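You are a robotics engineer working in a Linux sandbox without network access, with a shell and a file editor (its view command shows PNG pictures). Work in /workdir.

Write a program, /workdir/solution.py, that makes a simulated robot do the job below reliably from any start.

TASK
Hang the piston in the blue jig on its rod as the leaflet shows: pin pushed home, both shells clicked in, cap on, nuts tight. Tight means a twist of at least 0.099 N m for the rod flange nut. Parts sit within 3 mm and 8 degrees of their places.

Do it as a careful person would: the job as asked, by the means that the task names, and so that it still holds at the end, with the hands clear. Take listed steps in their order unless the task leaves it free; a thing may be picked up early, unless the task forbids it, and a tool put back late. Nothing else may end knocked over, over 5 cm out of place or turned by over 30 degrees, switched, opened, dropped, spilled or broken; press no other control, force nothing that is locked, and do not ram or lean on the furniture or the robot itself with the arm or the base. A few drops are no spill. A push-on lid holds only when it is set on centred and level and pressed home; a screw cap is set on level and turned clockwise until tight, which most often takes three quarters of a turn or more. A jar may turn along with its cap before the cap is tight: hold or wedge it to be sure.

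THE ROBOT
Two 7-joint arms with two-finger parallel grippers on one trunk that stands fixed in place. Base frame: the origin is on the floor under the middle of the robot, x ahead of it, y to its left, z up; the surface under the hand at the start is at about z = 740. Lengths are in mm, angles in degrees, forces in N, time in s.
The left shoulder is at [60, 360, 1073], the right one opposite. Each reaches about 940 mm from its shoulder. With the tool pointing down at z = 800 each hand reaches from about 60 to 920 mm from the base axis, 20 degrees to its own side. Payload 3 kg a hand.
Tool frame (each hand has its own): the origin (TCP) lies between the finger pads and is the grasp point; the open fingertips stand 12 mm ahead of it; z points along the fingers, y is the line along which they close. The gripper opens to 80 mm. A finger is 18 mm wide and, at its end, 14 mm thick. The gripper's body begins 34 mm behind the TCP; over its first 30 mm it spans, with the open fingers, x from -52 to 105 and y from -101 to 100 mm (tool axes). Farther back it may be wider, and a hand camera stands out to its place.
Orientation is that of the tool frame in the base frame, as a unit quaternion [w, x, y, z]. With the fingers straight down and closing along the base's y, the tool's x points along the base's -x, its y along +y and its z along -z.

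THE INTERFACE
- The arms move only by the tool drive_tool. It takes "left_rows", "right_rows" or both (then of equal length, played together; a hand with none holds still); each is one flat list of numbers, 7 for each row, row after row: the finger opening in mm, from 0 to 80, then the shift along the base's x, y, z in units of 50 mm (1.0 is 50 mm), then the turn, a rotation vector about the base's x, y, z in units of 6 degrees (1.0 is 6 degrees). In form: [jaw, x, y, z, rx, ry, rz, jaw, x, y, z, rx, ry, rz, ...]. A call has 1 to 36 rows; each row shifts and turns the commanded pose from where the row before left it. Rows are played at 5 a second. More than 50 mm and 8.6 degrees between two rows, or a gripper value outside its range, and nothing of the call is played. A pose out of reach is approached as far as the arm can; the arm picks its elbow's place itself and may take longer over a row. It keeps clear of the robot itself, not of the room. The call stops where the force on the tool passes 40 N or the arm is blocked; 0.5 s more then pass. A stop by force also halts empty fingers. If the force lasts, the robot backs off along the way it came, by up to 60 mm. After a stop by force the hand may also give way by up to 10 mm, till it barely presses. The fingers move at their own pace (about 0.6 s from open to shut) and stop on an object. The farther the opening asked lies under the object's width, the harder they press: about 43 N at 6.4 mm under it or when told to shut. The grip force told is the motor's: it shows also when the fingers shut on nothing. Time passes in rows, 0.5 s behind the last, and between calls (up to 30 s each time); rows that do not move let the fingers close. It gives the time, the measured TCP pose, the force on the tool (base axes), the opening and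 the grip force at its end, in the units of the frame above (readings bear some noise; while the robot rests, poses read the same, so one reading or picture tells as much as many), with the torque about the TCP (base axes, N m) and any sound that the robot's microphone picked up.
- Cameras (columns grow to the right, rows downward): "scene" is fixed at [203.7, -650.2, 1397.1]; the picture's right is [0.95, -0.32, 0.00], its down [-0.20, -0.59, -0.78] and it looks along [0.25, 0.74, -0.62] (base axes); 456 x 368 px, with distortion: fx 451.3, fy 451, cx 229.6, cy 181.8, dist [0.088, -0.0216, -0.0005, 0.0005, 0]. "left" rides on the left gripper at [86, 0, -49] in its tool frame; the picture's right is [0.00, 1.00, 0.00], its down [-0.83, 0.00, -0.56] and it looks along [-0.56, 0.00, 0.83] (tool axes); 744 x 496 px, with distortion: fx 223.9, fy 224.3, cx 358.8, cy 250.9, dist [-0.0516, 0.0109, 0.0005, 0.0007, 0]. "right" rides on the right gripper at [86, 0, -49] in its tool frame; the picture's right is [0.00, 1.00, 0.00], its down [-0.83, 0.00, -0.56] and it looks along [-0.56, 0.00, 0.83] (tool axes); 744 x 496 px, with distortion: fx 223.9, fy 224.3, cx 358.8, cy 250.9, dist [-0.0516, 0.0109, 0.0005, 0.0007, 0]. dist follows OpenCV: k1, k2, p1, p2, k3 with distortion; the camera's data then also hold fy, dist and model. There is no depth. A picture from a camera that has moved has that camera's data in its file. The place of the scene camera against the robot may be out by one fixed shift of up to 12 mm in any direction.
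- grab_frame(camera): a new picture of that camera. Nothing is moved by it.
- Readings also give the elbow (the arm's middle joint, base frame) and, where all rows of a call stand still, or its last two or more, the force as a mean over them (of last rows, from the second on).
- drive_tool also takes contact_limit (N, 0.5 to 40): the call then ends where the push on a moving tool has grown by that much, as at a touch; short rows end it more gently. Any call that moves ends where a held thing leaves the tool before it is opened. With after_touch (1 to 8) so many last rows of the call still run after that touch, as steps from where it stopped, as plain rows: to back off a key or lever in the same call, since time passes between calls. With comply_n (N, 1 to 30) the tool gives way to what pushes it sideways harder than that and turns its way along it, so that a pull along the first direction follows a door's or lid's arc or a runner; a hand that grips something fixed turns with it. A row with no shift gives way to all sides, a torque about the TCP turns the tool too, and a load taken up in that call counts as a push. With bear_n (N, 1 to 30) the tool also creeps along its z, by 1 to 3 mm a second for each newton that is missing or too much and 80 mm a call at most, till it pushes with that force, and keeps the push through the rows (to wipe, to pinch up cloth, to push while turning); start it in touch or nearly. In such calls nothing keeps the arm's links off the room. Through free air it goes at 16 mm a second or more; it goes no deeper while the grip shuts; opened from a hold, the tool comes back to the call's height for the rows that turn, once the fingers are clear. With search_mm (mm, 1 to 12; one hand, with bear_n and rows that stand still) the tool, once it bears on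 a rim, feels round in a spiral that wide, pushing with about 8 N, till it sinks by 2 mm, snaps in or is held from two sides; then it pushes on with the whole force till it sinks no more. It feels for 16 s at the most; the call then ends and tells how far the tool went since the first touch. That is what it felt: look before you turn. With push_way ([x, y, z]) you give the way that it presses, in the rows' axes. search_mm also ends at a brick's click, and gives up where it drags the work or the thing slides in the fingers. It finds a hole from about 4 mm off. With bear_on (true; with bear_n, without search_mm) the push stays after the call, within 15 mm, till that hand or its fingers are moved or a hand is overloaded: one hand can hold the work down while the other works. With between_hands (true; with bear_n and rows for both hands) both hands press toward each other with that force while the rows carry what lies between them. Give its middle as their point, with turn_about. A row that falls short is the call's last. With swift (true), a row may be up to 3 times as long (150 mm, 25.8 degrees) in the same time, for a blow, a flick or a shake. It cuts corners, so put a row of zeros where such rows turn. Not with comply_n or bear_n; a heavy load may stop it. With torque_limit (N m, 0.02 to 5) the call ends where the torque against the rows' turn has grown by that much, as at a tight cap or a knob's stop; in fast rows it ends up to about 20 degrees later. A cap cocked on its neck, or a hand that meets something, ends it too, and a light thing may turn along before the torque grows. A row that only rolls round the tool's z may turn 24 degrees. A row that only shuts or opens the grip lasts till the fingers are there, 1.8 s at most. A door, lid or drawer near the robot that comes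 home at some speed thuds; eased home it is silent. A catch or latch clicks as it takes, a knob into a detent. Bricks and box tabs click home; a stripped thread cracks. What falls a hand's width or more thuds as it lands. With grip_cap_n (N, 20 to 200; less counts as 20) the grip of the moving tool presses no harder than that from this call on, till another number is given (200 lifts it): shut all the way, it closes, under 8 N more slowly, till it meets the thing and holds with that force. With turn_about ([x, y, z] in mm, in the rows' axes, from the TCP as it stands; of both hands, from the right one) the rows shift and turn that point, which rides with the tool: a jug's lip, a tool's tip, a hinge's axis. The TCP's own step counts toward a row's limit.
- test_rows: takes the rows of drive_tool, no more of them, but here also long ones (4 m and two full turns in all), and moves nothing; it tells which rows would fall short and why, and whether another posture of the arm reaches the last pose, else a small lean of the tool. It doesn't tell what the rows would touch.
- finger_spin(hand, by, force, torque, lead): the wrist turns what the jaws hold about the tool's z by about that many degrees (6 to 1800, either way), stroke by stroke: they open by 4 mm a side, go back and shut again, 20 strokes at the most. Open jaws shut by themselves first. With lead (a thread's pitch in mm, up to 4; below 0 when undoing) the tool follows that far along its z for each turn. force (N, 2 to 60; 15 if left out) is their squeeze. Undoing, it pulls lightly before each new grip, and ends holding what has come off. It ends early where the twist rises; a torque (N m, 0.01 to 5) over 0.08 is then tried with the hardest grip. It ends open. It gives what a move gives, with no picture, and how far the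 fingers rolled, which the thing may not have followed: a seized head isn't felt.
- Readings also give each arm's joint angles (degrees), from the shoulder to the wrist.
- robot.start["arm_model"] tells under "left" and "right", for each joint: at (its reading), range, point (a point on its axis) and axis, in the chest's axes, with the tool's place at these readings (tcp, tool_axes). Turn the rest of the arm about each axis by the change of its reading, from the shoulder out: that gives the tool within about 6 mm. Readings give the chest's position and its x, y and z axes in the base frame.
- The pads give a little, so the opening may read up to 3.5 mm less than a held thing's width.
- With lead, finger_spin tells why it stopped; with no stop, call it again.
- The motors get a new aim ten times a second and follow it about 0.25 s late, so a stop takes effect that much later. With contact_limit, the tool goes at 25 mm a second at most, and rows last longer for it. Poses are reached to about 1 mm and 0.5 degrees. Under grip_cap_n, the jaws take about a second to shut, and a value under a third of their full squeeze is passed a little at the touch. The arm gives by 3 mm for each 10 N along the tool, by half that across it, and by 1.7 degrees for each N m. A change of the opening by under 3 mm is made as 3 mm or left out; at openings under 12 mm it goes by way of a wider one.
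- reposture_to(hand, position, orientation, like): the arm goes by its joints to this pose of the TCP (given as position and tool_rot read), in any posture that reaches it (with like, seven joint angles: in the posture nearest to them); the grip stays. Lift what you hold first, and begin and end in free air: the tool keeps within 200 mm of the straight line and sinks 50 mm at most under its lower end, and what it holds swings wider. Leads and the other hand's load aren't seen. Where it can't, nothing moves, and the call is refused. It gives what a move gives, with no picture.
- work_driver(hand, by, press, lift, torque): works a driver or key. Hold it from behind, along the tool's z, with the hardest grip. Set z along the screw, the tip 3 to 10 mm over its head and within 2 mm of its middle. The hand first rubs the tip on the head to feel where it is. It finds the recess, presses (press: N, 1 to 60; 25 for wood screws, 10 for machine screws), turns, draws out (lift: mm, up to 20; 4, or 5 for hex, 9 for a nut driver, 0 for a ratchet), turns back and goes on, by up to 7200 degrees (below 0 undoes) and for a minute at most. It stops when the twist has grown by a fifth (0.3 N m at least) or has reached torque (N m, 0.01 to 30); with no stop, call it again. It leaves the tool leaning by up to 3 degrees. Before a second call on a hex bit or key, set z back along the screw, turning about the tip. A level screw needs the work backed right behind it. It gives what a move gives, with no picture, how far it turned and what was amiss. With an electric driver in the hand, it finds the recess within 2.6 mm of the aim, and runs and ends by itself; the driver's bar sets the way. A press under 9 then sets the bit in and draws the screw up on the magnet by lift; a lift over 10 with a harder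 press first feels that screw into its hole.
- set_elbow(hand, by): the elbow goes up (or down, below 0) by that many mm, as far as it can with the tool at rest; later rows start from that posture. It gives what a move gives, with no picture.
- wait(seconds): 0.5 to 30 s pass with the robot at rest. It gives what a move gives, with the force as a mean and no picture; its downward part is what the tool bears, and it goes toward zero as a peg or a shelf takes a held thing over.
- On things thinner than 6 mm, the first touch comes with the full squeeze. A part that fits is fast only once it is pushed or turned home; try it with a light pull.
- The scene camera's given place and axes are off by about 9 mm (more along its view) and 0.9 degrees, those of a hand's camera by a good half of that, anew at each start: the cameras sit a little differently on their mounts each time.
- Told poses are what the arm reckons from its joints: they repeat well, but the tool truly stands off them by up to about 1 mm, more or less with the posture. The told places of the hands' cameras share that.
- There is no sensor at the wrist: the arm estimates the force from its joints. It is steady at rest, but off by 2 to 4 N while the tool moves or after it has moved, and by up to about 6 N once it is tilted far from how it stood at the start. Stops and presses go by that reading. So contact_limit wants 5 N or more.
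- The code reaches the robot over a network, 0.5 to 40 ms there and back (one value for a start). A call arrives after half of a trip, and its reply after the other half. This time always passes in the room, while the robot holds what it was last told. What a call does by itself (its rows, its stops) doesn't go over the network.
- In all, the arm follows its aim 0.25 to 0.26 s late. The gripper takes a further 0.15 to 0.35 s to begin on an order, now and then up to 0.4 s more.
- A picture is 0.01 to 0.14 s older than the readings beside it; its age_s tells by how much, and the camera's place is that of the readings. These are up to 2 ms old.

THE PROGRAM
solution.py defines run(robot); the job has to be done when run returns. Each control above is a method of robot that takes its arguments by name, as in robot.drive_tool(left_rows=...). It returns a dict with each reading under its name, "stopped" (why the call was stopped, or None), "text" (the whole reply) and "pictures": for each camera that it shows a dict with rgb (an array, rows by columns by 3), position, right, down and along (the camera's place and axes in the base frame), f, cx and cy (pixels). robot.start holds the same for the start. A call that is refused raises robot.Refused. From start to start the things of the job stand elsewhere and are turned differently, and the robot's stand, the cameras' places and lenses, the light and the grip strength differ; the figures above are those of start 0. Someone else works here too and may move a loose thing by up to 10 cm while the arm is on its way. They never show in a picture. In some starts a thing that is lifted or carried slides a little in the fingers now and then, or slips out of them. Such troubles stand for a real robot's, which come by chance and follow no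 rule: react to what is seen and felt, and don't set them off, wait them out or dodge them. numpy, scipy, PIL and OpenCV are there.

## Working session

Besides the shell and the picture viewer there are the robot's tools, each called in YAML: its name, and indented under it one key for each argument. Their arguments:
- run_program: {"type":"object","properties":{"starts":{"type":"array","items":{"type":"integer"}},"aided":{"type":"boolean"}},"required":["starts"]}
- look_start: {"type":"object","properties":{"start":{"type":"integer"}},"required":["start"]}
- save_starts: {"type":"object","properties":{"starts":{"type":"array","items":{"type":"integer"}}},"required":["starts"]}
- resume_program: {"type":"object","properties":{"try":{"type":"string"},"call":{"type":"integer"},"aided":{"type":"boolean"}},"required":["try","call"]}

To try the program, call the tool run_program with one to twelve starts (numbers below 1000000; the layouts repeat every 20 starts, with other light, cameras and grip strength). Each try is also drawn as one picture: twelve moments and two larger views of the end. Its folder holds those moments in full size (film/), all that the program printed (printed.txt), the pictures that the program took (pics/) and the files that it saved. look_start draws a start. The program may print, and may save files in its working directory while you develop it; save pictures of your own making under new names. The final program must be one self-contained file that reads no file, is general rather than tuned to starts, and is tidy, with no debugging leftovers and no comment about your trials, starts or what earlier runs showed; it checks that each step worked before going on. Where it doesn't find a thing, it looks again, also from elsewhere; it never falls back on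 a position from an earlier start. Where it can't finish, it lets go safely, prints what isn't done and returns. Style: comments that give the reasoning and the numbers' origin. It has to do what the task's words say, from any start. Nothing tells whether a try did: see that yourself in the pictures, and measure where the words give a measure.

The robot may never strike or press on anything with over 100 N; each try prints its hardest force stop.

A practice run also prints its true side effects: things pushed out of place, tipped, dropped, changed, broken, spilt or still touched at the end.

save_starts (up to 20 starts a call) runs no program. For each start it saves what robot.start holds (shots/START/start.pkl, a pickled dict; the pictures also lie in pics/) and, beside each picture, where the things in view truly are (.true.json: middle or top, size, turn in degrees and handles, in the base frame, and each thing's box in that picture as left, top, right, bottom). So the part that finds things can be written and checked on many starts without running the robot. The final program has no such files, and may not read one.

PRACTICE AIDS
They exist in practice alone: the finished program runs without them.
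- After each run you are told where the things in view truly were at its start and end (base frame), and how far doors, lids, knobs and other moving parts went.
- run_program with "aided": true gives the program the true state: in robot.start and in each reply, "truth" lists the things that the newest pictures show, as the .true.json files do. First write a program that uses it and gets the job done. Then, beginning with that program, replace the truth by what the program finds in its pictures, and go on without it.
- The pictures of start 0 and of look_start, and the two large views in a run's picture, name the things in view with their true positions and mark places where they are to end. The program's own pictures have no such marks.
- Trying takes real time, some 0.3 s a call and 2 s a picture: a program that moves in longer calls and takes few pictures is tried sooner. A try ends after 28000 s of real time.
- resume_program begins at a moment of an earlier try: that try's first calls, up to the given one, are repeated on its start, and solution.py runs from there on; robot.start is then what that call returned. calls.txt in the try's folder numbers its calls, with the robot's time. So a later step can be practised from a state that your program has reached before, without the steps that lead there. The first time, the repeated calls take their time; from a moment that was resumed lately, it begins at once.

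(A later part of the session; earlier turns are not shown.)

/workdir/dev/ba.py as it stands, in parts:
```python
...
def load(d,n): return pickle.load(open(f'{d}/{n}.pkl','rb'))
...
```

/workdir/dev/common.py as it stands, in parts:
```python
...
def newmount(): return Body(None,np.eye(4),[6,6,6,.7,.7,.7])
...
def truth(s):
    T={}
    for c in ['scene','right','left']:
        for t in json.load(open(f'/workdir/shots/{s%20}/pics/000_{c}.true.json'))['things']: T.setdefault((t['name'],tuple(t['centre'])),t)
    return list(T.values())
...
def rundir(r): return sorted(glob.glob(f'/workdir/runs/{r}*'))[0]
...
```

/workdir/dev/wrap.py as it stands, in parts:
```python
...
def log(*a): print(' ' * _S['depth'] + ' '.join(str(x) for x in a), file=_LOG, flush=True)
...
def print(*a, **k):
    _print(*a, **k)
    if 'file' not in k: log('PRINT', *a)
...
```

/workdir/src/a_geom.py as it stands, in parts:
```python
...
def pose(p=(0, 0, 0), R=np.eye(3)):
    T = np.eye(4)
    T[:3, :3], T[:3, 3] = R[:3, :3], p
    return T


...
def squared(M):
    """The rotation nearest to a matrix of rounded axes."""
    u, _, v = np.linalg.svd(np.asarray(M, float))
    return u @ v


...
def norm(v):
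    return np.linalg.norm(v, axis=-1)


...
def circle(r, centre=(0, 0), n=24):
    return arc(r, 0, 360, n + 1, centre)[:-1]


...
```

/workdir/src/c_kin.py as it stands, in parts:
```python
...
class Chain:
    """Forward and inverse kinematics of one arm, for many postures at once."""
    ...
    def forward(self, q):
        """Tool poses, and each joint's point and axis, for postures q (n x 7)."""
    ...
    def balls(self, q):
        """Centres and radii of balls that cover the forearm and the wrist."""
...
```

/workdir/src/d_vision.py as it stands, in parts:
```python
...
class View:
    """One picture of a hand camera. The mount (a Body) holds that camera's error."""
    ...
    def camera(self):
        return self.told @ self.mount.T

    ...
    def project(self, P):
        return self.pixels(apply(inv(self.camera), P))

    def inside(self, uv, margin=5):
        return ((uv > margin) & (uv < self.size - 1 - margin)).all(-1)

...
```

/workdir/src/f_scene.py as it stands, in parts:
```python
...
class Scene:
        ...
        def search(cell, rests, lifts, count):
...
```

```bash
cd /workdir && ls runs | tail -8; for s in 20 21 22 23 24 25; do echo "-- $s"; cat runs/026_start$s/printed.txt | cut -c1-150; done; W=170 python3 dev/l.py 026_start22 '=== fit_pin' | head -150
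```

```text
025_start14
025_start4
026_start20
026_start21
026_start22
026_start23
026_start24
026_start25
-- 20
Setback: there is no room to fit the copper shell
Setback: the cap would not go in
Setback: the second nut is not tight (the twist at the wrist rose to the torque asked for)
Setback: the second nut was not found
Setback: the second nut is not tight (the twist at the wrist rose to the torque asked for)
Done: pin home, both shells clicked in, cap on, both nuts tight.
calls 581 views 102 time 1235 cpu 255
-- 21
Setback: there is no room to fit the silver shell
Setback: the work is not as it was left
Setback: the silver shell did not click
Setback: the silver shell did not click
Setback: the pictures of the first nut disagree
Setback: the pictures of the first nut disagree
Setback: the pictures of the first nut disagree
Setback: the pictures of the first nut disagree
Setback: the first nut would not go in
Setback: the pictures of the first nut disagree
Not done: tighten the first nut; turn the piston square again; tighten the second nut; turn the piston square again
calls 646 views 140 time 1064 cpu 380
-- 22
Setback: the rod slipped out of the fingers
Setback: the rod slipped out of the fingers
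Setback: the pin would not go in
Setback: there is no clear way for the left arm
Setback: the silver shell slipped out of the fingers
Setback: the fingers met something on their way to the silver shell
Setback: the fingers met something on their way to the silver shell
Setback: the cap slipped out of the fingers
Setback: the first nut is no longer where it was seen
Setback: the first nut is not tight (the twist at the wrist rose to the torque asked for)
Setback: the first nut was not found
Setback: the first nut was not found
Setback: the first nut was not found
Setback: the first nut is no longer where it was seen
Not done: tighten the first nut; turn the piston square again; tighten the second nut; turn the piston square again
calls 727 views 149 time 1417 cpu 433
-- 23
Setback: the right arm was stopped (stopped in row 12 (right hand): the arm was blocked (forearm on something outsid)
Setback: the second nut would not go in
Setback: the second nut is not tight (the force on the tool passed its limit at 40 N (the readings are from after the stop); the commanded pose is now
Done: pin home, both shells clicked in, cap on, both nuts tight.
calls 495 views 75 time 1053 cpu 202
-- 24
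Done: pin home, both shells clicked in, cap on, both nuts tight.
calls 402 views 69 time 926 cpu 196
-- 25
Setback: the rod would not go in
Setback: the work is not as it was left
Setback: the copper shell did not click
Setback: the copper shell was not found
Setback: the copper shell was not found
Setback: the copper shell was not found
Setback: the copper shell was not found
Not done: click the copper shell into the rod; click the silver shell into the cap; put the cap on; tighten the first nut; turn the piston square agai
calls 416 views 98 time 784 cpu 498
=== fit_pin
 APPROACH pin to_go [13.4 11.8]
  locate pin half (25,25): [417,-86.8,756.6] up [0,0,1] sc0.55 err [-3,-0.2,0.4] tilt 90 yaw -83.0
 PICK pin left grip 0 open 42 cost 13.9 [387.2,-90.5,764.6] tilt 27 yaw 7
  #120 l drive<8> [387.4,-90.8,764.8] w 41.4
  #121 l drive [387.3,-90.9,764.9] w 16.7
 CHOSE to fit the pin: left #2 cost 1.8 [398.8,46.4,791.4] tilt 40 yaw -15
 refit pin held sc0.54 moved [3.7,0.1,-4] [0,-2.9,0.1] at [375,49.6,787.5] err [1,1.4,-3.5] tilt 88 yaw -90.0
 refit piston sc0.45 moved [-0.7,-0.2,0] [0,0,1.3] at [449.1,50,780.3] err [0.9,0,-1.3] tilt 0 yaw 180.0
 #130 l drive<8> [363,45.5,789.1] w 16.7
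 #131 l drive<6> [366.6,45,789.3] w 16.7 T7
   ... 29 more
 #161 l drive<6> [366.3,45,787.6] w 16.7 T7
 #162 l drive<8> [363.1,45.6,788.6] w 16.7
 #163 l drive<6> [366.5,46.3,787.6] w 16.7 T7
PRINT Setback: the pin would not go in
RECOVER
 PUT DOWN pin
  drop cost 12.0 at [280.9,-40.7,767.7] tool tilt 66 yaw -40 up [-1,0,0]
  refit pin held sc0.66 moved [-9.6,-0.1,6.7] [0,3.3,0] at [277.8,-38.5,802.3] err [1.2,-0.5,8.7] tilt 3 yaw -125.0
  #170 l drive<8> [287.2,-46,808.5] w 16.7
  #171 l drive<8> [287,-45.8,800.6] w 16.7
=== fit_pin
 APPROACH pin to_go [13.4 12.2]
  locate pin half (25,25): [281.6,-40.6,767.7] up [-1,0,0] sc0.67 err [-0.6,-0.4,0.3] tilt 0 yaw -125.0
 PICK pin left grip 0 open 42 cost 11.0 [287.6,-45.9,797.7] tilt 63 yaw -42
  #180 l drive<8> [288.1,-46,798.2] w 41.6
  #181 l drive [288.2,-46.2,797.8] w 16.5
 CHOSE to fit the pin: left #0 cost 2.4 [398,46.9,792.6] tilt 30 yaw -6
 refit pin held sc0.53 moved [0,0.1,-0.9] [0.1,0.1,0.2] at [378.6,48.7,784.8] err [0.4,0.3,-0.8] tilt 90 yaw -90.0
 refit piston sc0.43 moved [2,-1,-0.6] [0,0,-1.6] at [451,49,779.6] err [-1,1,-0.6] tilt 0 yaw -180.0
 #191 l drive<8> [360.4,47.9,791.5] w 16.5
 #192 l drive<6> [368,47.6,790.8] w 16.5
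 #193 l drive<8> [400.5,48.2,791] w 16.5
 CHOSE to push the pin: left #3 cost 5.0 [403.9,29.1,789.3] tilt 32 yaw -1
 refit piston sc0.59 moved [0.7,0.8,0.2] [0,0,-0.1] at [451.8,49.8,779.8] err [-1.8,0.2,-0.8] tilt 0 yaw 179.0
 #208 l drive<12> [408.3,30,789.9] w 27.6 T23
=== fit_copper
 APPROACH copper shell to_go [24.5 14. 27.5]
  HOP FAILED to [288.7,109.2,802.1] tilt 48 yaw 110
  #212 l repos [408.7,67.6,877.4] w 57.6 F [-6.7,-23,2] stopped (left hand): the force on the tool passed its limit at 46 N
  HOP FAILED to [420,200,1080] tilt 0 yaw -0
PRINT Setback: there is no clear way for the left arm
RECOVER
=== fit_copper
 APPROACH copper shell to_go [24.5 14. 27.5]
  locate copper shell half (25,25): [301.9,68.8,749] up [-1,0,0] sc0.68 err [0.1,-0.8,0] tilt 90 yaw -92.0
 PICK copper shell right grip 6 open 58 cost 24.5 [305.4,78.8,762] tilt 48 yaw 70
  #225 r drive<8> [306.1,79.8,763.1] w 57.8
  #226 r drive [306,79,762.7] w 43.1
 PUT DOWN copper shell
  drop cost 14.4 at [280.4,76.2,764] tool tilt 26 yaw -100 up [0,0.19,0.98]
  refit copper shell held sc0.78 moved [-1.1,-0.3,0.4] [0,-0.3,0] at [280.8,79.2,798.5] err [0.2,0.8,-0.5] tilt 16 yaw 80.0
  #235 r drive<8> [283,90.4,771.5] w 43.1
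  #236 r drive<8> [283.4,90.5,767] w 43.1 T8
 APPROACH copper shell to_go [24.5 14. 27.5]
  locate copper shell half (25,25): [279.2,84.6,751] up [0,0.2,0.98] sc0.77 err [0.8,-0.6,0] tilt 11 yaw 80.0
 PICK copper shell right grip 0 open 31 cost 12.6 [255.2,89,763.9] tilt 11 yaw 170
  #245 r drive<8> [255,89.6,763.7] w 31.2
  #246 r drive [255,89.7,763.8] w 16.7
 CHOSE to fit the copper shell: right #1 cost 4.0 [449.3,72.5,908.7] tilt 0 yaw 90
 refit copper shell held sc0.70 moved [-0.4,0.3,0.7] [-0.2,-0.1,0.7] at [449.5,52,944] err [-0.5,-2,1] tilt 1 yaw -2.0
 refit rod sc0.55 moved [0.5,1,-0.2] [0.4,-0.2,-0.2] at [449.5,51.7,851.8] err [0.5,-1.7,-0.8] tilt 0 yaw -180.0
 #257 r drive<8> [450.2,73.1,952.8] w 16.7
 #258 r drive<6> [450.6,73.3,944.9] w 16.7
 #259 r drive<8> [449.6,73.7,908.5] w 16.7
 CHOSE to press the copper shell: right #1 cost 2.1 [455.3,51.6,898.7] tilt 50 yaw -0
 refit rod sc0.58 moved [1,-1.1,-0.1] [-0.1,-0.1,-0.1] at [450.6,50.5,851.7] err [-0.6,-0.5,-0.7] tilt 0 yaw -180.0
 #271 r drive<10> [456.4,51.4,910.1] w 19.0
 #272 r drive<18> [456.5,51.4,910] w 19.0
 #275 r drive<12> [456.9,51.8,895.3] w 0.0 T13
 #276 r drive<22> [457,51.7,893.5] w 0.0 F [2.7,1.2,5.5] T7 {'heard': 'snap'}
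=== fit_silver
 APPROACH silver shell to_go [24.6 14.1 27.6]
  locate silver shell half (25,25): [559.1,-93.1,749] up [-1,0,0] sc0.58 err [-0.1,-0.9,0] tilt 90 yaw -49.0
 PICK silver shell right grip 42 open 15 cost 34.4 [551.9,-103.7,759] tilt 0 yaw -7
  #286 r drive<8> [552.2,-103.2,759] w 15.0
  #287 r drive [552.2,-103.2,759.1] w 3.4
 PUT DOWN silver shell
  drop cost 27.7 at [550.1,-244.7,749] tool tilt 0 yaw 80 up [-1,0,0]
  #290 r repos [559.5,-170.3,825.2] w 0.0 F [3.3,-0.7,-0.8] stopped (right hand): the held thing left the tool; the commanded pose is now the measured one SETBACK the sil
PRINT Setback: the silver shell slipped out of the fingers
RECOVER
=== fit_silver
 LOOK_AROUND
 locate silver shell half (150,150): [495.9,-162.7,749] up [-1,0,0] sc0.61 err [-0.9,-0.3,0] tilt 90 yaw 52.0
 APPROACH silver shell to_go [24.6 14.1 27.6]
  locate silver shell half (25,25): [495.6,-162.4,749] up [-1,0,0] sc0.50 err [-0.6,-0.6,0] tilt 90 yaw 52.0
 PICK silver shell right grip 50 open 15 cost 34.4 [506.4,-175.4,758.1] tilt 30 yaw 62
  #310 r drive<8> [510.1,-167.6,772.4] w 14.6 T10
PRINT Setback: the fingers met something on their way to the silver shell
RECOVER
=== fit_silver
 APPROACH silver shell to_go [24.6 14.1 27.6]
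  locate silver shell half (25,25): [495.8,-163.2,749] up [-1,0,0] sc0.67 err [0.2,0.2,0] tilt 90 yaw -94.0
 PICK silver shell right grip 41 open 15 cost 34.5 [507.4,-172.2,758.1] tilt 30 yaw -89
  #319 r drive<8> [508,-181.1,773.2] w 14.6 T9
PRINT Setback: the fingers met something on their way to the silver shell
RECOVER
=== fit_silver
 APPROACH silver shell to_go [24.6 14.1 27.6]
  locate silver shell half (25,25): [496,-162,749] up [-1,0,0] sc0.66 err [0,0,0] tilt 90 yaw 50.0
 PICK silver shell right grip 42 open 15 cost 34.5 [507.6,-167.3,759] tilt 0 yaw 92
  #327 r drive<8> [507.7,-167,759.1] w 14.6
  #328 r drive [507.7,-167,759.1] w 3.4
 PUT DOWN silver shell
  drop cost 25.4 at [552.1,-233.3,749] tool tilt 0 yaw 20 up [-1,0,0]
  refit silver shell held sc0.65 moved [-0.8,-0.8,0.4] [0.2,0.1,0.1] at [561.6,-241.1,793.1] err [-0.6,-0.9,0.9] tilt 90 yaw -43.0
  #336 r drive<8> [558.1,-252.3,763.5] w 3.2
  #337 r drive<8> [558.3,-252.1,759.2] w 3.2 T8
 APPROACH silver shell to_go [24.6 14.1 27.6]
  locate silver shell half (25,25): [559.7,-240.1,749] up [-1,0,0] sc0.56 err [0.3,-0.9,0] tilt 90 yaw -22.0
 PICK silver shell right grip 6 open 58 cost 23.7 [551.5,-233.3,762] tilt 48 yaw 140
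  #348 r drive<8> [551,-233.7,761.9] w 58.0
  #349 r drive [550.9,-233.3,761.9] w 43.1
 PUT DOWN silver shell
  drop cost 16.0 at [537.9,-179.6,764] tool tilt 26 yaw 160 up [0,0.19,0.98]
  refit silver shell held sc0.69 moved [-1.2,0.1,1.2] [-0.1,0.5,-0.1] at [540.3,-179.8,796.9] err [0.7,-0.2,0.1] tilt 16 yaw -20.0
  #357 r drive<8> [551.5,-185.4,771.7] w 43.1
  #358 r drive<8> [552.7,-185.8,767.4] w 43.1
 APPROACH silver shell to_go [24.6 14.1 27.6]
  locate silver shell half (25,25): [545.6,-188,751] up [0,0.19,0.98] sc0.53 err [0.4,3,0] tilt 11 yaw -20.0
  locate silver shell half (25,25): [546.1,-188.2,751] up [0,0.18,0.98] sc0.68 err [-0.1,3.2,0] tilt 11 yaw -20.0
 PICK silver shell left grip 0 open 31 cost 12.7 [538,-211,764.3] tilt 10 yaw -110
  #380 l drive<8> [537.2,-211.3,763.8] w 30.6
  #381 l drive [537.4,-211.3,764] w 16.7
 CHOSE to fit the silver shell: left #1 cost 4.3 [544.9,161.1,781.2] tilt 0 yaw -18
 refit silver shell held sc0.67 moved [0.3,-0.1,0.5] [-0.1,-1,-0.2] at [524,168,790.4] err [-2,1,-0.4] tilt 1 yaw 72.0
 refit cap sc0.65 moved [0.5,0.5,-0.2] [0,0,0] at [524.5,168.5,753.8] err [-1.5,0.5,0.2] tilt 0 yaw -108.0
 #391 l drive<8> [545.4,161.8,799.7] w 16.7
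 #392 l drive<6> [545.5,161.8,791] w 16.7
 #393 l drive<8> [545.4,161.7,781.5] w 16.7
 CHOSE to press the silver shell: left #0 cost 2.1 [524.5,168.5,768.8] tilt 0 yaw -108
 refit cap sc0.64 moved [-1.5,0,-0.2] [0,0,-0.1] at [523,168.5,753.7] err [-1,1.5,0.3] tilt 0 yaw -108.0
 #406 l drive<10> [523.2,168.2,782.1] w 19.0 T14
 #407 l drive<18> [523.4,168.2,781.8] w 19.0
 #410 l drive<12> [523.7,168,767.2] w 0.0 T12
 #411 l drive<22> [523.6,167.8,766.8] w 0.0 T7
 #412 l drive<30> [523.4,167.7,765.7] w 0.0 F [-1.8,-0.9,7.1] T8 {'heard': 'snap'}
=== fit_cap
 APPROACH cap to_go [21.2 11.2 11.2 21.7]
  locate cap half (25,25): [523.3,169.1,754] up [0,0,-1] sc0.60 err [-0.3,-0.1,0] tilt 0 yaw -108.0
 PICK cap right grip 31 open 41 cost 25.8 [492,179.4,758.7] tilt 48 yaw 147
  #423 r drive<8> [492.2,179.3,759.5] w 41.2
  #424 r drive [491.8,179.3,759.1] w 22.0
 PUT DOWN cap
  drop cost 15.4 at [529.9,188.6,778.5] tool tilt 42 yaw 130 up [0,1,0]
  #427 r repos [507.6,186.6,953.3] w 0.0 F [0.9,0,0.7] stopped (right hand): the held thing left the tool; the commanded pose is now the measured one {'heard': 'thud'} SE
PRINT Setback: the cap slipped out of the fingers
RECOVER
```

```bash
cd /workdir && J=1 A=1 W=220 python3 dev/l.py 026_start22 '#208 ' '#216 '; echo; J=1 A=1 W=260 python3 dev/l.py 026_start23 '=== fit_nut' 'RECOVER' 0 | tail -22
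```

```text
 #208 l drive<12> [408.3,30,789.9] w 27.6 J [132,70,-61,138,103,24,-8] T23
 #209 l drive [369.9,30.6,789.6] w 27.6 J [138,68,-60,142,102,22,-4]
=== fit_copper
 APPROACH copper shell to_go [24.5 14. 27.5]
  #210 l drive [370.1,30.8,789.7] w 57.6 J [138,68,-60,142,102,22,-4]
  HOP FAILED to [288.7,109.2,802.1] tilt 48 yaw 110
  #211 l drive [369.7,31.1,914.3] w 57.6 J [152,60,-82,151,76,29,8]
  #212 l repos [408.7,67.6,877.4] w 57.6 J [107,28,-68,133,35,58,18] like [82,-10,-51,135,8,70,32] stopped (left hand): the force on the tool passed its limit at 46 N
  HOP FAILED to [420,200,1080] tilt 0 yaw -0
PRINT Setback: there is no clear way for the left arm
RECOVER
=== fit_copper
 APPROACH copper shell to_go [24.5 14. 27.5]
  #213 r drive [300.1,-659.6,990.1] w 57.8 J [-14,-28,-38,154,-22,50,-35]
  #214 l drive [408.1,70.3,1025.8] w 57.6 J [138,22,-105,128,24,75,26]
  #215 l drive [408.7,67.3,1027.5] w 57.6 J [137,21,-103,127,23,76,25]
  #216 l repos [354.4,363.7,1026.9] w 57.6 J [49,-44,-50,151,-19,83,22]

  drop cost 14.7 at [620.4,-199.4,740] tool tilt 20 yaw 60 up [0,0,1]
  #290 r drive [618.2,-204.8,802.4] w 13.8 J [27,30,-10,124,60,20,-96]
  refit first nut held sc0.48 moved [1.9,0,-1.8] [0,10.1,0] at [619.7,-203.3,791.1] err [2.3,5.3,-0.1] tilt 0 yaw 2.0
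  #292 r drive [619.9,-203,784.4] w 13.8 J [16,32,1,122,82,20,-121]
  #293 r drive [618.3,-203.3,782.4] w 13.8 J [16,33,1,122,82,20,-121]
  #294 r drive<8> [617.4,-203.4,759.8] w 13.8 J [15,36,2,120,86,19,-125]
  #295 r drive<8> [618.3,-203,756.1] w 13.8 J [15,37,2,119,86,19,-126] T8
  #296 r drive [618.3,-203,756] w 21.6 J [15,37,2,119,86,19,-126]
  #297 r drive [606.3,-222.7,794] w 21.6 J [14,29,1,125,82,21,-122]
 APPROACH first nut to_go [12.9 23.9 34.9]
  #298 r drive [606.3,-222.9,794.9] w 28.6 J [14,29,1,125,82,21,-122]
  #299 r drive [606.5,-222.7,819.8] w 28.6 J [15,25,0,127,77,21,-117]
  #300 r repos [614,-211.1,819.7] w 28.6 J [32,28,-17,123,52,30,-47]
  #301 r repos [621,-199.7,820] w 28.6 J [53,36,-37,118,35,38,18]
  #302 r drive [620.9,-199.4,810.3] w 28.6 J [52,37,-36,118,36,37,17]
  #304 r drive [620.5,-199.3,800.4] w 28.6 J [47,36,-30,118,32,34,-5]
  locate first nut half (25,25): [623.7,-194,746] up [0,0,1] sc0.55 err [0.3,0,0] tilt 0 yaw 2.0
 PICK first nut right grip 0 open 29 cost 11.6 [623.7,-194,755.2] tilt 0 yaw 2
  #306 r drive [623.9,-193.8,800.4] w 28.6 J [47,37,-30,117,31,35,-6]
  #307 r drive<8> [631.1,-193.1,773.1] w 28.6 J [44,40,-26,115,34,31,-8] stopped in row 12 (right hand): the arm was blocked (forearm on something outside); the commanded pose is now the measured one {'the right forearm leant on something,up to 45 N': '','hard
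PRINT Setback: the right arm was stopped (stopped in row 12 (right hand): the arm was blocked (forearm on something outsid)
RECOVER
```

```bash
cd /workdir && W=190 python3 dev/l.py 026_start22 'cap slipped' | sed -n 4,200p | grep -v 'drive<[68]>' | head -90
```

```text
=== fit_cap
 LOOK_AROUND
 locate cap half (150,150): [473.1,179,754] up [0,0,-1] sc0.62 err [-1.1,1,0] tilt 0 yaw -123.0
 APPROACH cap to_go [21.2 11.2 11.2 21.7]
  locate cap half (25,25): [472.2,180.4,754] up [0,0,-1] sc0.64 err [-0.2,-0.4,0] tilt 0 yaw -123.0
 PICK cap right grip 31 open 36 cost 19.8 [444.5,198.3,758.7] tilt 48 yaw 147
  #454 r drive [444.6,198.9,759.6] w 22.0
 PUT DOWN cap
  drop cost 13.4 at [493.1,212.3,778.5] tool tilt 42 yaw 150 up [0,1,0]
  refit cap held sc0.73 moved [-0.2,-0.1,0.1] [0.2,-1.1,0.1] at [481.3,220.1,824] err [-0.3,-0.1,0] tilt 90 yaw -120.0
 APPROACH cap to_go [21.2 11.2 11.2 21.7]
  locate cap half (25,25): [482.7,218.1,778.5] up [0,1,0] sc0.67 err [0.3,0.9,0.5] tilt 90 yaw -120.0
 PICK cap right grip 11 open 36 cost 10.1 [476.7,221.5,809.3] tilt 78 yaw 150
  #477 r drive [477.4,221.8,809.4] w 22.0
 CHOSE to fit the cap: right #1 cost 1.4 [450.4,19.7,915.7] tilt 12 yaw 90
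 refit cap held sc0.62 moved [-2,0,0.4] [0,-0.2,0] at [450.9,52.8,960.3] err [0.1,-1.8,0.7] tilt 180 yaw 180.0
 refit rod sc0.63 moved [-0.7,1.1,0] [0.1,0.3,0.2] at [449.6,51.6,851.7] err [0.4,-1.6,-0.7] tilt 0 yaw 180.0
=== fit_nut
 APPROACH first nut to_go [12.9 23.9 34.9]
  locate first nut half (25,25): NONE err [-17.4,-40,0] tilt 0 yaw 50.0
  locate first nut half (130,130): NONE err [-17.4,-40,0] tilt 0 yaw 50.0
PRINT Setback: the first nut is no longer where it was seen
RECOVER
=== fit_nut
 LOOK_AROUND
 locate first nut half (150,150): [297.3,-67,746] up [0,0,1] sc0.56 err [0.7,1,0] tilt 0 yaw -174.0
 APPROACH first nut to_go [12.9 23.9 34.9]
  locate first nut half (25,25): [297.6,-66.7,746] up [0,0,1] sc0.43 err [0.4,0.7,0] tilt 0 yaw -174.0
 PICK first nut left grip 0 open 29 cost 11.6 [297.6,-66.7,755.2] tilt 0 yaw -177
  #524 l drive [297.7,-67.1,755.9] w 13.9
 CHOSE to fit the first nut: left #5 cost 2.7 [450.1,21.7,942.1] tilt 0 yaw -60
 refit first nut held sc0.48 moved [-1.5,-0.1,0.5] [0,7.7,0] at [450.2,20.5,951.1] err [-1.2,1.5,-0.1] tilt 0 yaw -58.0
 refit rod sc0.58 moved [1.3,-2.8,0.2] [-0.1,0.1,-0.3] at [450.9,48.7,851.9] err [-0.9,1.3,-0.9] tilt 0 yaw 180.0
   ... 3 more
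 #544 l finge{'by': 1440,'torque': 0.125,'lead': 1.25} [449.9,22.3,946.7] w 23.4 F [-1.1,-0.1,0.6] {'fingers rolled': 1060,'strokes': 7}
 #545 l finge{'by': 1440,'torque': 0.125,'lead': 1.25} [449.7,22.8,946.2] w 21.3 F [0.5,-0.8,0.7] {'fingers rolled': 900,'strokes': 6}
 #546 l finge{'by': 1440,'torque': 0.11,'lead': 1.25} [448.4,24.1,945] w 21.3 F [-1.2,-1.6,1.9] the twist at the wrist rose to the torque asked for {'fingers rolled': 137,'strokes': 4}
PRINT Setback: the first nut is not tight (the twist at the wrist rose to the torque asked for)
RECOVER
=== fit_nut
 LOOK_AROUND
 locate first nut half (150,150): NONE err [-1.7,-2.6,-5.8] tilt 0 yaw -74.0
 SURVEY
 fixtures [('leaflet','[605.5,43.6,741.4]',0.59),('tray','[480.8,-380.4,739.1]',0.68),('board','[419.7,-125.5,740.1]',0.56)]
 locate first nut half (260,360): NONE err [16.1,20.7,189] tilt 0 yaw -74.0
PRINT Setback: the first nut was not found
RECOVER
=== fit_nut
 LOOK_AROUND
 locate first nut half (150,150): NONE err [-1.7,-2.6,-5.8] tilt 0 yaw -74.0
 SURVEY
 fixtures [('leaflet','[605.7,43.5,740.8]',0.59),('tray','[480.8,-380.4,739.1]',0.68),('board','[419.7,-125.6,739.9]',0.57)]
 locate first nut half (260,360): NONE err [16.1,20.7,189] tilt 0 yaw -74.0
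PRINT Setback: the first nut was not found
RECOVER
=== fit_nut
 LOOK_AROUND
 locate first nut half (150,150): NONE err [-1.7,-2.6,-5.8] tilt 0 yaw -74.0
 SURVEY
 fixtures [('leaflet','[605.6,43.7,741.1]',0.6),('tray','[480.6,-380.1,739.5]',0.68),('board','[419.7,-125.3,740.1]',0.57)]
 locate first nut half (260,360): NONE err [16.1,20.7,189] tilt 0 yaw -74.0
PRINT Setback: the first nut was not found
RECOVER
=== fit_nut
 LOOK_AROUND
 locate first nut half (150,150): NONE err [-1.7,-2.6,-5.8] tilt 0 yaw -74.0
 SURVEY
 fixtures [('leaflet','[606,43.8,740.3]',0.58),('tray','[480.5,-380.3,739.2]',0.68),('board','[419.5,-125.2,740.2]',0.58)]
 locate first nut half (260,360): [500.2,28.9,748] up [0.86,0.51,0.09] sc0.34 LEAN err [-53.2,-8.9,181] tilt 0 yaw -74.0
 APPROACH first nut to_go [12.9 23.9 34.9]
  LOOK_AROUND
  locate first nut half (25,25): [500.6,29.4,748.5] up [0.89,0.45,-0.06] sc0.45 LEAN err [-53.6,-9.4,180.5] tilt 0 yaw -74.0
 DRAG first nut
  locate first nut half (25,25): NONE err [-53.6,-9.4,180.5] tilt 0 yaw -74.0
  locate first nut half (130,130): NONE err [-53.6,-9.4,180.5] tilt 0 yaw -74.0
PRINT Setback: the first nut is no longer where it was seen
=== stand_back
 RECOVER
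PRINT Not done: tighten the first nut; turn the piston square again; tighten the second nut; turn the piston square again
PRINT calls 727 views 149 time 1417 cpu 433
```

```bash
cd /workdir && ls dev | tr '\n' ' '; echo; cat dev/common.py; cat dev/mk.sh; cat dev/t_held.py; ls shots | tr '\n' ' '
```

```text
ba.py c0.npy cal.py cal0.pkl cal1.pkl common.py e1.py e10.py e11.py e12.py e13.py e14.py e15.py e16.py e17.py e2.py e20.py e3.py e4.py e5.py e6.py e7.py e8.py e9.py ed.py jig.pkl l.py l.sh lay.py layouts.json lg.sh lib0.py lib1.py m2.sh m_brd.py m_jig.py m_rod.py meas.py mk.sh mock.py mos.png mos.py o1.py show.py snap.py src_bak1 src_old t_ag.py t_bias.py t_cal.py t_cal2.py t_find.py t_held.py t_ik.py t_kind.py t_leaf.py t_loc.py t_mos.py t_pad.py t_pad2.py t_pad3.py t_pad4.py t_parts.py t_pick.py t_pin.py t_rank.py v.png v1.png v2.png v3.png wr.py wrap.py 
import sys,pickle,glob,json,time,os
G={}
def build(*extra):
    fs=sorted(glob.glob('/workdir/src/*.py'))
    return ''.join(open(f).read() for f in fs)
for f in sorted(glob.glob('/workdir/src/*.py')): exec(compile(open(f).read(),f,'exec'),globals())
np.set_printoptions(suppress=True,precision=2,linewidth=170)
def newmount(): return Body(None,np.eye(4),[6,6,6,.7,.7,.7])
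def loadview(d,n,mounts):
    p=pickle.load(open(f'{d}/{n}.pkl','rb')); h=p['hand']; q=p['poses'][h+'_tool_rot']
    v=View(p,pose(p['poses'][h+'_position'],Rotation.from_quat([*q[1:],q[0]]).as_matrix()),p['poses'][h+'_width'],mounts[h]); v.n=n; v.raw=p['rgb']; return v
def truth(s):
    T={}
    for c in ['scene','right','left']:
        for t in json.load(open(f'/workdir/shots/{s%20}/pics/000_{c}.true.json'))['things']: T.setdefault((t['name'],tuple(t['centre'])),t)
    return list(T.values())
def draw(items,cols=3,size=(500,400),out='/workdir/dev/v.png',gain=1.3,maxs=7):
    # items: (view, bodies[, title])
    ims=[]
    for it in items:
        v,bs=it[:2]
        uvs=[edge_points(b,v,list(bs)+list(it[3] if len(it)>3 else []),2.0)[1] for b in bs]
        uv=np.vstack([u for u in uvs]+[np.zeros((0,2))])
        if len(uv)==0: uv=np.array([[0,0],v.size])
        c=(uv.max(0)+uv.min(0))/2; s=min(maxs,(np.array(size)/((uv.max(0)-uv.min(0))*1.15+10)).min())
        M=np.array([[-s,0,size[0]/2+s*c[0]],[0,-s,size[1]/2+s*c[1]]])
        im=cv2.warpAffine(np.clip(v.rgb[:,:,::-1]*gain,0,255).astype(np.uint8),M,size,flags=cv2.INTER_CUBIC)
        for u,col in zip(uvs,[(0,255,0),(0,0,255),(255,255,0),(255,0,255),(0,255,255)]*5):
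            for q in u@M[:,:2].T+M[:,2]: cv2.rectangle(im,(int(round(q[0])),int(round(q[1]))),(int(round(q[0]))+(s>3),int(round(q[1]))+(s>3)),col,-1)
        cv2.putText(im,str(it[2]) if len(it)>2 else str(getattr(v,'n','')),(4,14),0,0.5,(0,255,255)); ims.append(im)
    while len(ims)%cols: ims.append(ims[0]*0)
    cv2.imwrite(out,np.vstack([np.hstack(ims[i:i+cols]) for i in range(0,len(ims),cols)]))
def rundir(r): return sorted(glob.glob(f'/workdir/runs/{r}*'))[0]
_M={}
def rview(r,n,mounts=None):
    d=rundir(r); p=pickle.load(open(f'{d}/v{n:03d}.pkl','rb'))
    pic=dict(p['pic']); pic['rgb']=cv2.imread(f'{d}/v{n:03d}.jpg')[:,:,::-1]
    if mounts is None: m=newmount(); m.T=p['mount'].copy()
    else: m=mounts[p['side']]
    v=View(pic,p['tool'],p['opening'],m); v.n=n; v.side=p['side']; v.truth=p['truth']; v.logged=p['mount']; return v
def unpack(t):
    name,T,held,prisms,lines,prior,frame,pivot=t
    b=Body(Solid(*[Prism(a,lo,hi,*loops,drawn=dr,floor=fl) for a,lo,hi,loops,dr,fl in prisms],lines=lines),T,prior,frame,pivot,held); b.name=name; return b
def rsnap(r,pat):
    f=sorted(glob.glob(f'{rundir(r)}/s{pat}*.pkl'))[0]; d=pickle.load(open(f,'rb'))
    return [rview(r,n) for n in d['views']],[unpack(t) for t in d['bodies']],[unpack(t) for t in d['others']]
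#!/bin/bash
# mk.sh [python lines to append]   -> dev build;  mk.sh final -> clean build
cd /workdir
if [ "$1" = final ]; then cat src/*.py > solution.py; else cat src/*.py dev/wrap.py > solution.py; printf "$1\n" >> solution.py; fi
python3 -c "import py_compile; py_compile.compile('solution.py',doraise=True)" && python3 -m pyflakes solution.py 2>/dev/null | head
# t_held.py RUNGLOB: true displacement of held parts (tool frame) against the fit's
__name__='x'
exec(open('/workdir/dev/t_loc.py').read())
def cases(pat):
  for f in sorted(glob.glob(f'/workdir/runs/{pat}/s*_held.pkl')):
    r=f.split('/')[-2]; tag=f.split('/')[-1][1:-4]; name=tag[10:-5].replace('_',' ')
    vs,bs,os_=rsnap(r,tag); v=vs[-1]; os_=[o for o in os_ if not o.held]
    b0=bs[1]; mid={'rod':np.array((0,0,68.5)),'cap':np.array((0,0,14.))}.get(name,(b0.solid.skin.min(0)+b0.solid.skin.max(0))/2)
    tr=[t for t in v.truth if t['name'].endswith(NAMES[name].replace('copper ','').replace('silver ',''))]
    if not tr: continue
    c=min((np.array(t['centre']) for t in tr),key=lambda c:norm(c-v.tool[:3,3])); c=apply(inv(v.tool),c)
    yield r,tag,name,vs,bs,os_,mid,c
if len(sys.argv)>1 and sys.argv[0].endswith('t_held.py'):
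  for r,tag,name,vs,bs,os_,mid,c in cases(sys.argv[1]):
    v=vs[-1]; d=c-apply(bs[1].T,mid); e=c-apply(bs[0].T,mid)
    if norm(d)>2.2 or norm(e)>2.2: print(r[:3],r[9:],tag[:3],name[:6],'true',d.round(1),'fit-err',e.round(1),'g',(-v.tool[2,:3]).round(1),'turn %.0f'%turn_of(bs[0].T@inv(bs[1].T))[1],'sc %.2f>%.2f'%(agreement(bs[1],vs,os_),agreement(bs[0],vs,os_)))
    else: G['ok']=G.get('ok',0)+1
  print(G)
0 1 10 11 12 13 14 15 16 17 18 19 2 3 4 5 6 7 8 9 
```

```bash
cd /workdir && cat > dev/e21.py <<'E'
exec(open('/workdir/dev/common.py').read())
st=pickle.load(open('/workdir/shots/2/start.pkl','rb'))
chest=pose(st["chest position"],squared(np.array(st["chest axes"]).T))
ch=Chain(st['arm_model']['left'],chest)
q=np.linspace([152,60,-82,151,76,29,8],[82,-10,-51,135,8,70,32],11)
T=ch.forward(q)[0]
for a,t in zip(q,T): print(a.round(),t[:3,3].round(),t[:3,2].round(2))
print(ch.forward(np.array([[107,28,-68,133,35,58,18.]]))[0][0])
st=pickle.load(open('/workdir/shots/3/start.pkl','rb'))
ch=Chain(st['arm_model']['right'],chest)
q=np.array([[44,40,-26,115,34,31,-8.]])
c,r=ch.balls(q); print(c[0].round(),r)
T,p,a=ch.forward(q); print(p[0].round(),a[0].round(2))
for t in truth(3): print(t['name'],t['centre'],t.get('size'),t.get('yaw'))
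E
python3 dev/e21.py; grep -m1 fixtures runs/026_start23/log.txt; grep -m1 calibrate runs/026_start23/log.txt; grep -m1 '#307' runs/026_start23/log.txt
```

```text
[152.  60. -82. 151.  76.  29.   8.] [364.  27. 911.] [ 0.52 -0.01 -0.85]
[145.  53. -79. 149.  69.  33.  10.] [360.  40. 873.] [ 0.35  0.06 -0.93]
[138.  46. -76. 148.  62.  37.  13.] [350.  49. 846.] [ 0.18  0.1  -0.98]
[131.  39. -73. 146.  56.  41.  15.] [340.  53. 832.] [ 0.02  0.11 -0.99]
[124.  32. -70. 145.  49.  45.  18.] [331.  53. 830.] [-0.13  0.1  -0.99]
[117.  25. -66. 143.  42.  50.  20.] [327.  52. 840.] [-0.25  0.08 -0.97]
[110.  18. -63. 141.  35.  54.  22.] [330.  52. 859.] [-0.34  0.06 -0.94]
[103.  11. -60. 140.  28.  58.  25.] [339.  56. 887.] [-0.4   0.03 -0.92]
[ 96.   4. -57. 138.  22.  62.  27.] [355.  67. 921.] [-0.43 -0.   -0.9 ]
[ 89.  -3. -54. 137.  15.  66.  30.] [376.  86. 960.] [-0.43 -0.03 -0.9 ]
[ 82. -10. -51. 135.   8.  70.  32.] [ 398.  115. 1001.] [-0.4  -0.05 -0.91]
[[ -0.97  -0.06  -0.24 408.96]
 [ -0.09   0.99   0.11  66.57]
 [  0.23   0.13  -0.96 877.87]
 [  0.     0.     0.     1.  ]]
[[ 538. -182.  979.]
 [ 485. -187. 1037.]
 [ 432. -191. 1095.]
 [ 352. -198. 1181.]
 [ 272. -205. 1268.]
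 [ 530. -254.  978.]
 [ 477. -258. 1036.]
 [ 627. -190.  904.]
 [ 626. -191.  944.]
 [ 625. -191.  984.]
 [ 624. -192. 1024.]] [55 55 60 65 75 56 50 50 50 50 50]
[[  60. -360. 1073.]
 [  60. -360. 1073.]
 [ 206. -219. 1315.]
 [ 272. -205. 1268.]
 [ 538. -182.  979.]
 [ 538. -182.  979.]
 [ 628. -190.  874.]] [[ 0.    0.    1.  ]
 [-0.69  0.72  0.  ]
 [ 0.46  0.45  0.77]
 [-0.38  0.88 -0.28]
 [ 0.53 -0.04 -0.85]
 [ 0.11  0.99  0.02]
 [ 0.02  0.02 -1.  ]]
short connecting rod [484.0, 82.0, 751.0] [22.0, 77.0, 164.0] 173.0
short wrist pin [487.0, -193.0, 757.0] [18.0, 18.0, 56.0] -89.0
rod cap [691.0, 184.0, 754.0] [22.0, 77.0, 28.0] 141.0
copper bearing shell [380.0, -230.0, 749.0] [18.0, 45.0, 22.0] 49.0
silver bearing shell [449.0, -66.0, 749.0] [18.0, 45.0, 22.0] 43.0
rod flange nut [566.0, -146.0, 746.0] [13.0, 15.0, 12.0] 52.0
rod flange nut [620.0, -97.0, 746.0] [13.0, 15.0, 12.0] -13.0
new piston [550.0, -50.0, 779.0] [72.0, 72.0, 54.0] -180.0
shell board [488.0, -233.0, 751.0] [80.0, 150.0, 22.0] -179.0
leaflet [807.0, -99.0, 873.0] [420.0, 193.0, 265.0] -97.0
scrap tray [580.0, -480.0, 755.0] [120.0, 110.0, 30.0] -90.0
 fixtures [('leaflet', '[711.4, -88.0, 740.2]', 0.64), ('tray', '[581.5, -480.0, 738.0]', 0.69), ('board', '[488.8, -232.4, 739.3]', 0.61)] (cpu 19s)
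 calibrate True jig [550.4, -49.4, 740.0] piston [550.6, -49.4, 782.5] 0.72 0.55 mounts [array([-1.6, -0.4, -8.3,  0.2, -0.1, -0.3]), array([-0.7,  1.1, -6.6, -0.3, -0. , -0.1])] 
  #307 t490 r drive{'contact_limit': 8.0} [631.1, -193.1, 773.1] w 28.6 F [3.3, 0.2, -0.2] J [44, 40, -26, 115, 34, 31, -8]  stopped in row 12 (right hand): the arm was blocked (forearm on something outside); the commanded pose is now the measured one {'the right forearm leant on something, up to 45 N': '', 'hardest press of base, trunk or arm so far': '44 N'} 
```

```bash
cd /workdir && ls runs/026_start23 | grep -v '^[vs][0-9]' | tr '\n' ' '; ls runs/026_start23/film; python3 - <<'E'
import pickle,numpy as np
st=pickle.load(open('/workdir/shots/3/start.pkl','rb'))
for s in ('left','right'): print(s,np.round(st['arm_model'][s]['axis'],2).tolist(),st['arm_model'][s]['range'])
E
```

```text
calls.txt film film.png log.txt pics printed.txt solution.py 00_0s.png
01_64s.png
02_87s.png
03_124s.png
04_155s.png
05_218s.png
06_272s.png
07_380s.png
08_470s.png
09_731s.png
10_906s.png
11_1053s.png
left [[0.0, 0.0, -1.0], [0.18, 0.98, 0.0], [0.21, -0.04, -0.98], [0.28, 0.96, 0.02], [-0.83, 0.23, 0.5], [0.27, 0.96, 0.0], [-0.0, -0.0, 1.0]] [[-164.0, 164.0], [-99.0, 99.0], [-164.0, 164.0], [6.0, 174.0], [-164.0, 164.0], [-33.0, 179.0], [-209.0, 119.0]]
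right [[0.0, 0.0, 1.0], [-0.28, 0.96, 0.0], [0.01, 0.0, 1.0], [-0.35, 0.94, 0.0], [0.74, 0.28, -0.61], [-0.35, 0.94, -0.0], [0.0, -0.0, -1.0]] [[-164.0, 164.0], [-99.0, 99.0], [-164.0, 164.0], [6.0, 174.0], [-164.0, 164.0], [-33.0, 179.0], [-209.0, 119.0]]
```

View /workdir/runs/026_start23/film/08_470s.png

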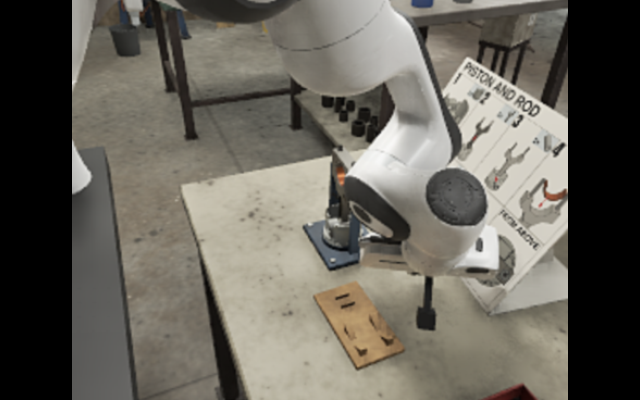

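```bash
cd /workdir && cat > dev/e22.py <<'E'
exec(open('/workdir/dev/common.py').read())
import re
def frames(run):
    d=rundir(run); s=int(d.split('start')[-1]); st=pickle.load(open(f'/workdir/shots/{s%20}/start.pkl','rb'))
    L=[(float(m[1]),m[2],json.loads(m[3])) for m in re.finditer(r'#\d+ t(\d+) (.) .*? J (\[[^]]*\])',open(d+'/log.txt').read())]
    for f in sorted(glob.glob(d+'/film/*.png')):
        t=int(re.search(r'_(\d+)s',f)[1]); c=[l for l in L if l[0]<=t]
        if c: yield f,st,c[-1]
ims=[]
for run,ks in (('026_start23',[8]),('026_start22',[3,5]),('026_start24',[6])):
  for f,st,(t,side,q) in frames(run):
    if int(os.path.basename(f)[:2]) not in ks: continue
    side={'l':'left','r':'right'}[side]
    chest=pose(st["chest position"],squared(np.array(st["chest axes"]).T)); ch=Chain(st['arm_model'][side],chest)
    T,p,a=ch.forward(np.array([q],float)); v=View(st['pictures']['scene'],np.eye(4),80,newmount())
    im=cv2.imread(f)[:,72:568].copy(); k=400/368
    c,r=ch.balls(np.array([q],float))
    for P,rr,col in [*[(x,y,(0,255,0)) for x,y in zip(c[0],r)],*[(x+144*a[0,5],y,(0,0,255)) for x,y in zip(c[0][5:7],r[5:7])]]:
        uv=v.project(P[None])[0]*k; cv2.circle(im,tuple(uv.astype(int)),int(rr*451*k/norm(P-v.camera[:3,3])),col,1)
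    cv2.putText(im,side+str(q),(4,14),0,0.5,(0,255,255)); ims.append(im)
cv2.imwrite('dev/v.png',np.vstack([np.hstack(ims[:2]),np.hstack(ims[2:4])]))
E
python3 dev/e22.py
```

```text
(no output)
```

View /workdir/dev/v.png

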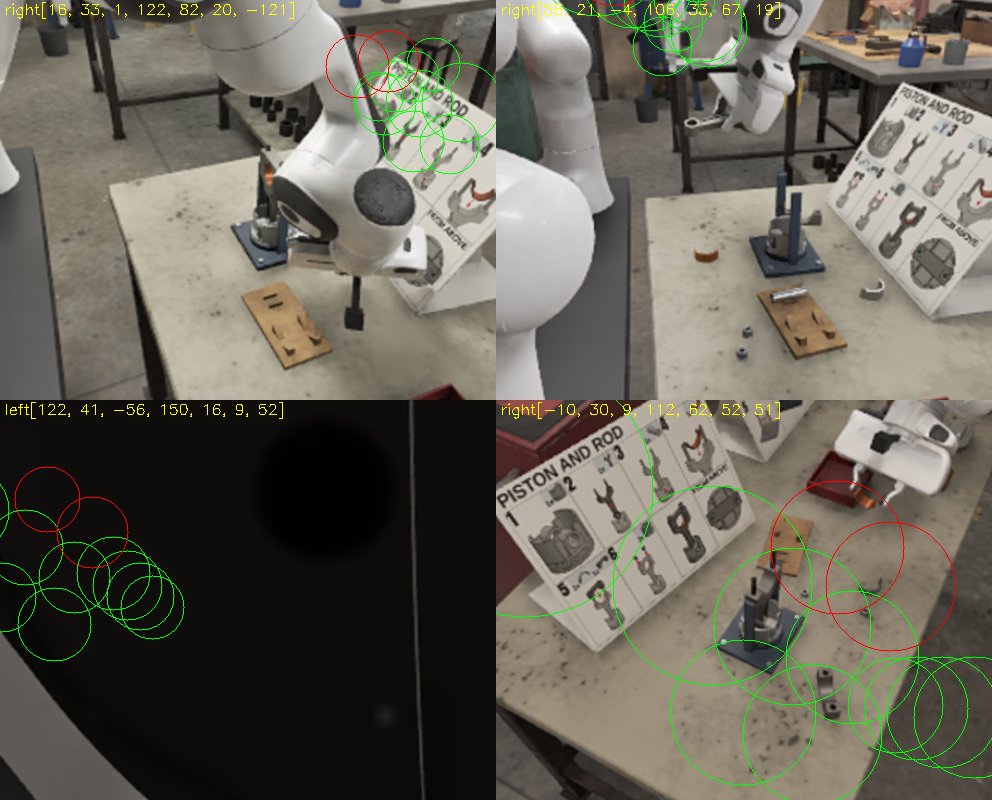

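```bash
cd /workdir && ls runs/026_start23/pics | head -5; ls runs/026_start23/pics | wc -l; head -c 600 runs/026_start23/pics/000_scene.json
```

```text
000_left.json
000_left.png
000_right.json
000_right.png
000_scene.json
156
{"position": [227.9, -656.5, 1331.6], "right": [0.9247, -0.3808, 0.0], "down": [-0.2199, -0.5339, -0.8164], "along": [0.3109, 0.7549, -0.5774], "f": 441.8, "cx": 229.6, "cy": 181.8, "fy": 441.4, "dist": [0.088, -0.0216, -0.0005, 0.0005, 0], "model": "radial", "age_s": 0.045}
```

```bash
cd /workdir && python3 - <<'E'
s=open('dev/e22.py').read()
s=s.replace("v=View(st['pictures']['scene'],","pic=json.load(open(rundir(run)+'/pics/000_scene.json')); pic['rgb']=st['pictures']['scene']['rgb']; v=View(pic,")
s=s.replace("(('026_start23',[8]),('026_start22',[3,5]),('026_start24',[6]))","(('026_start23',[8,4]),('026_start24',[4,7]))")
open('dev/e22.py','w').write(s)
E
python3 dev/e22.py
```

```text
(no output)
```

View /workdir/dev/v.png

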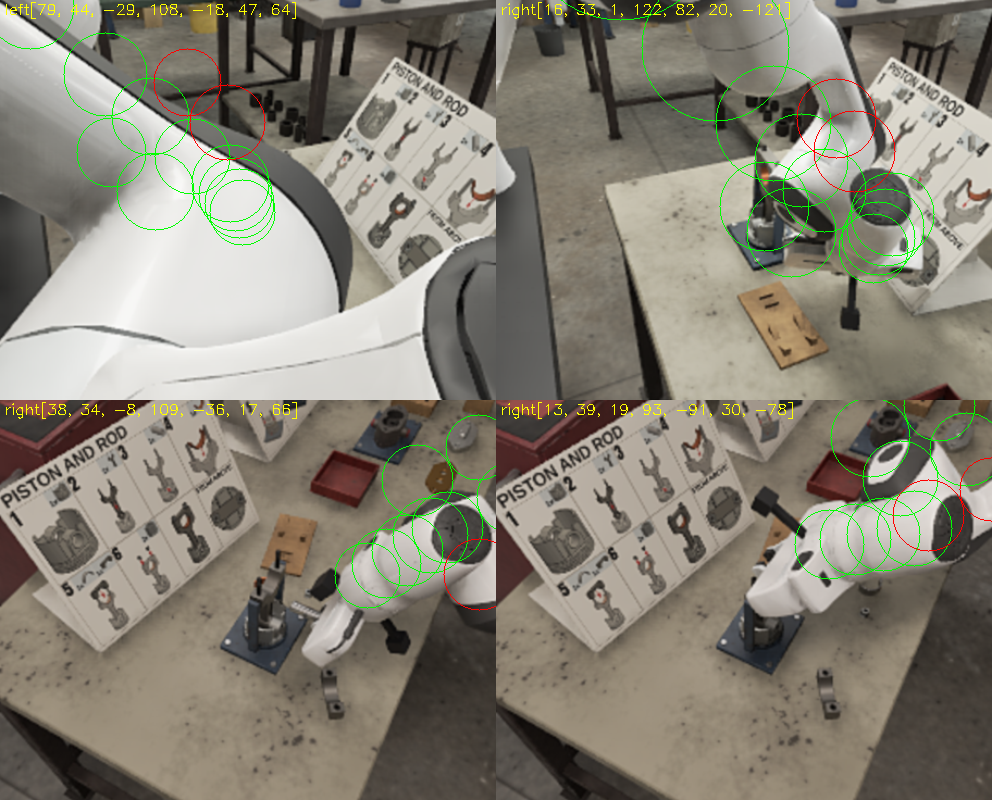

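```bash
cd /workdir && python3 - <<'E'
s=open('dev/e22.py').read()
s=s.replace("(('026_start23',[8,4]),('026_start24',[4,7]))","[(os.path.basename(d),range(1,12)) for d in sorted(glob.glob('/workdir/runs/02[56]*'))]")
s=s.replace("    im=cv2.imread","    if side!='left' or not v.inside(v.project(p[0,4:5]),60)[0] or (cv2.imread(f).mean()<30): continue\n    im=cv2.imread")
s=s.replace("np.vstack([np.hstack(ims[:2]),np.hstack(ims[2:4])])","np.hstack(ims[1::3][:2])")+"print(len(ims))"
open('dev/e23.py','w').write(s)
E
python3 dev/e23.py
```

```text
12
```

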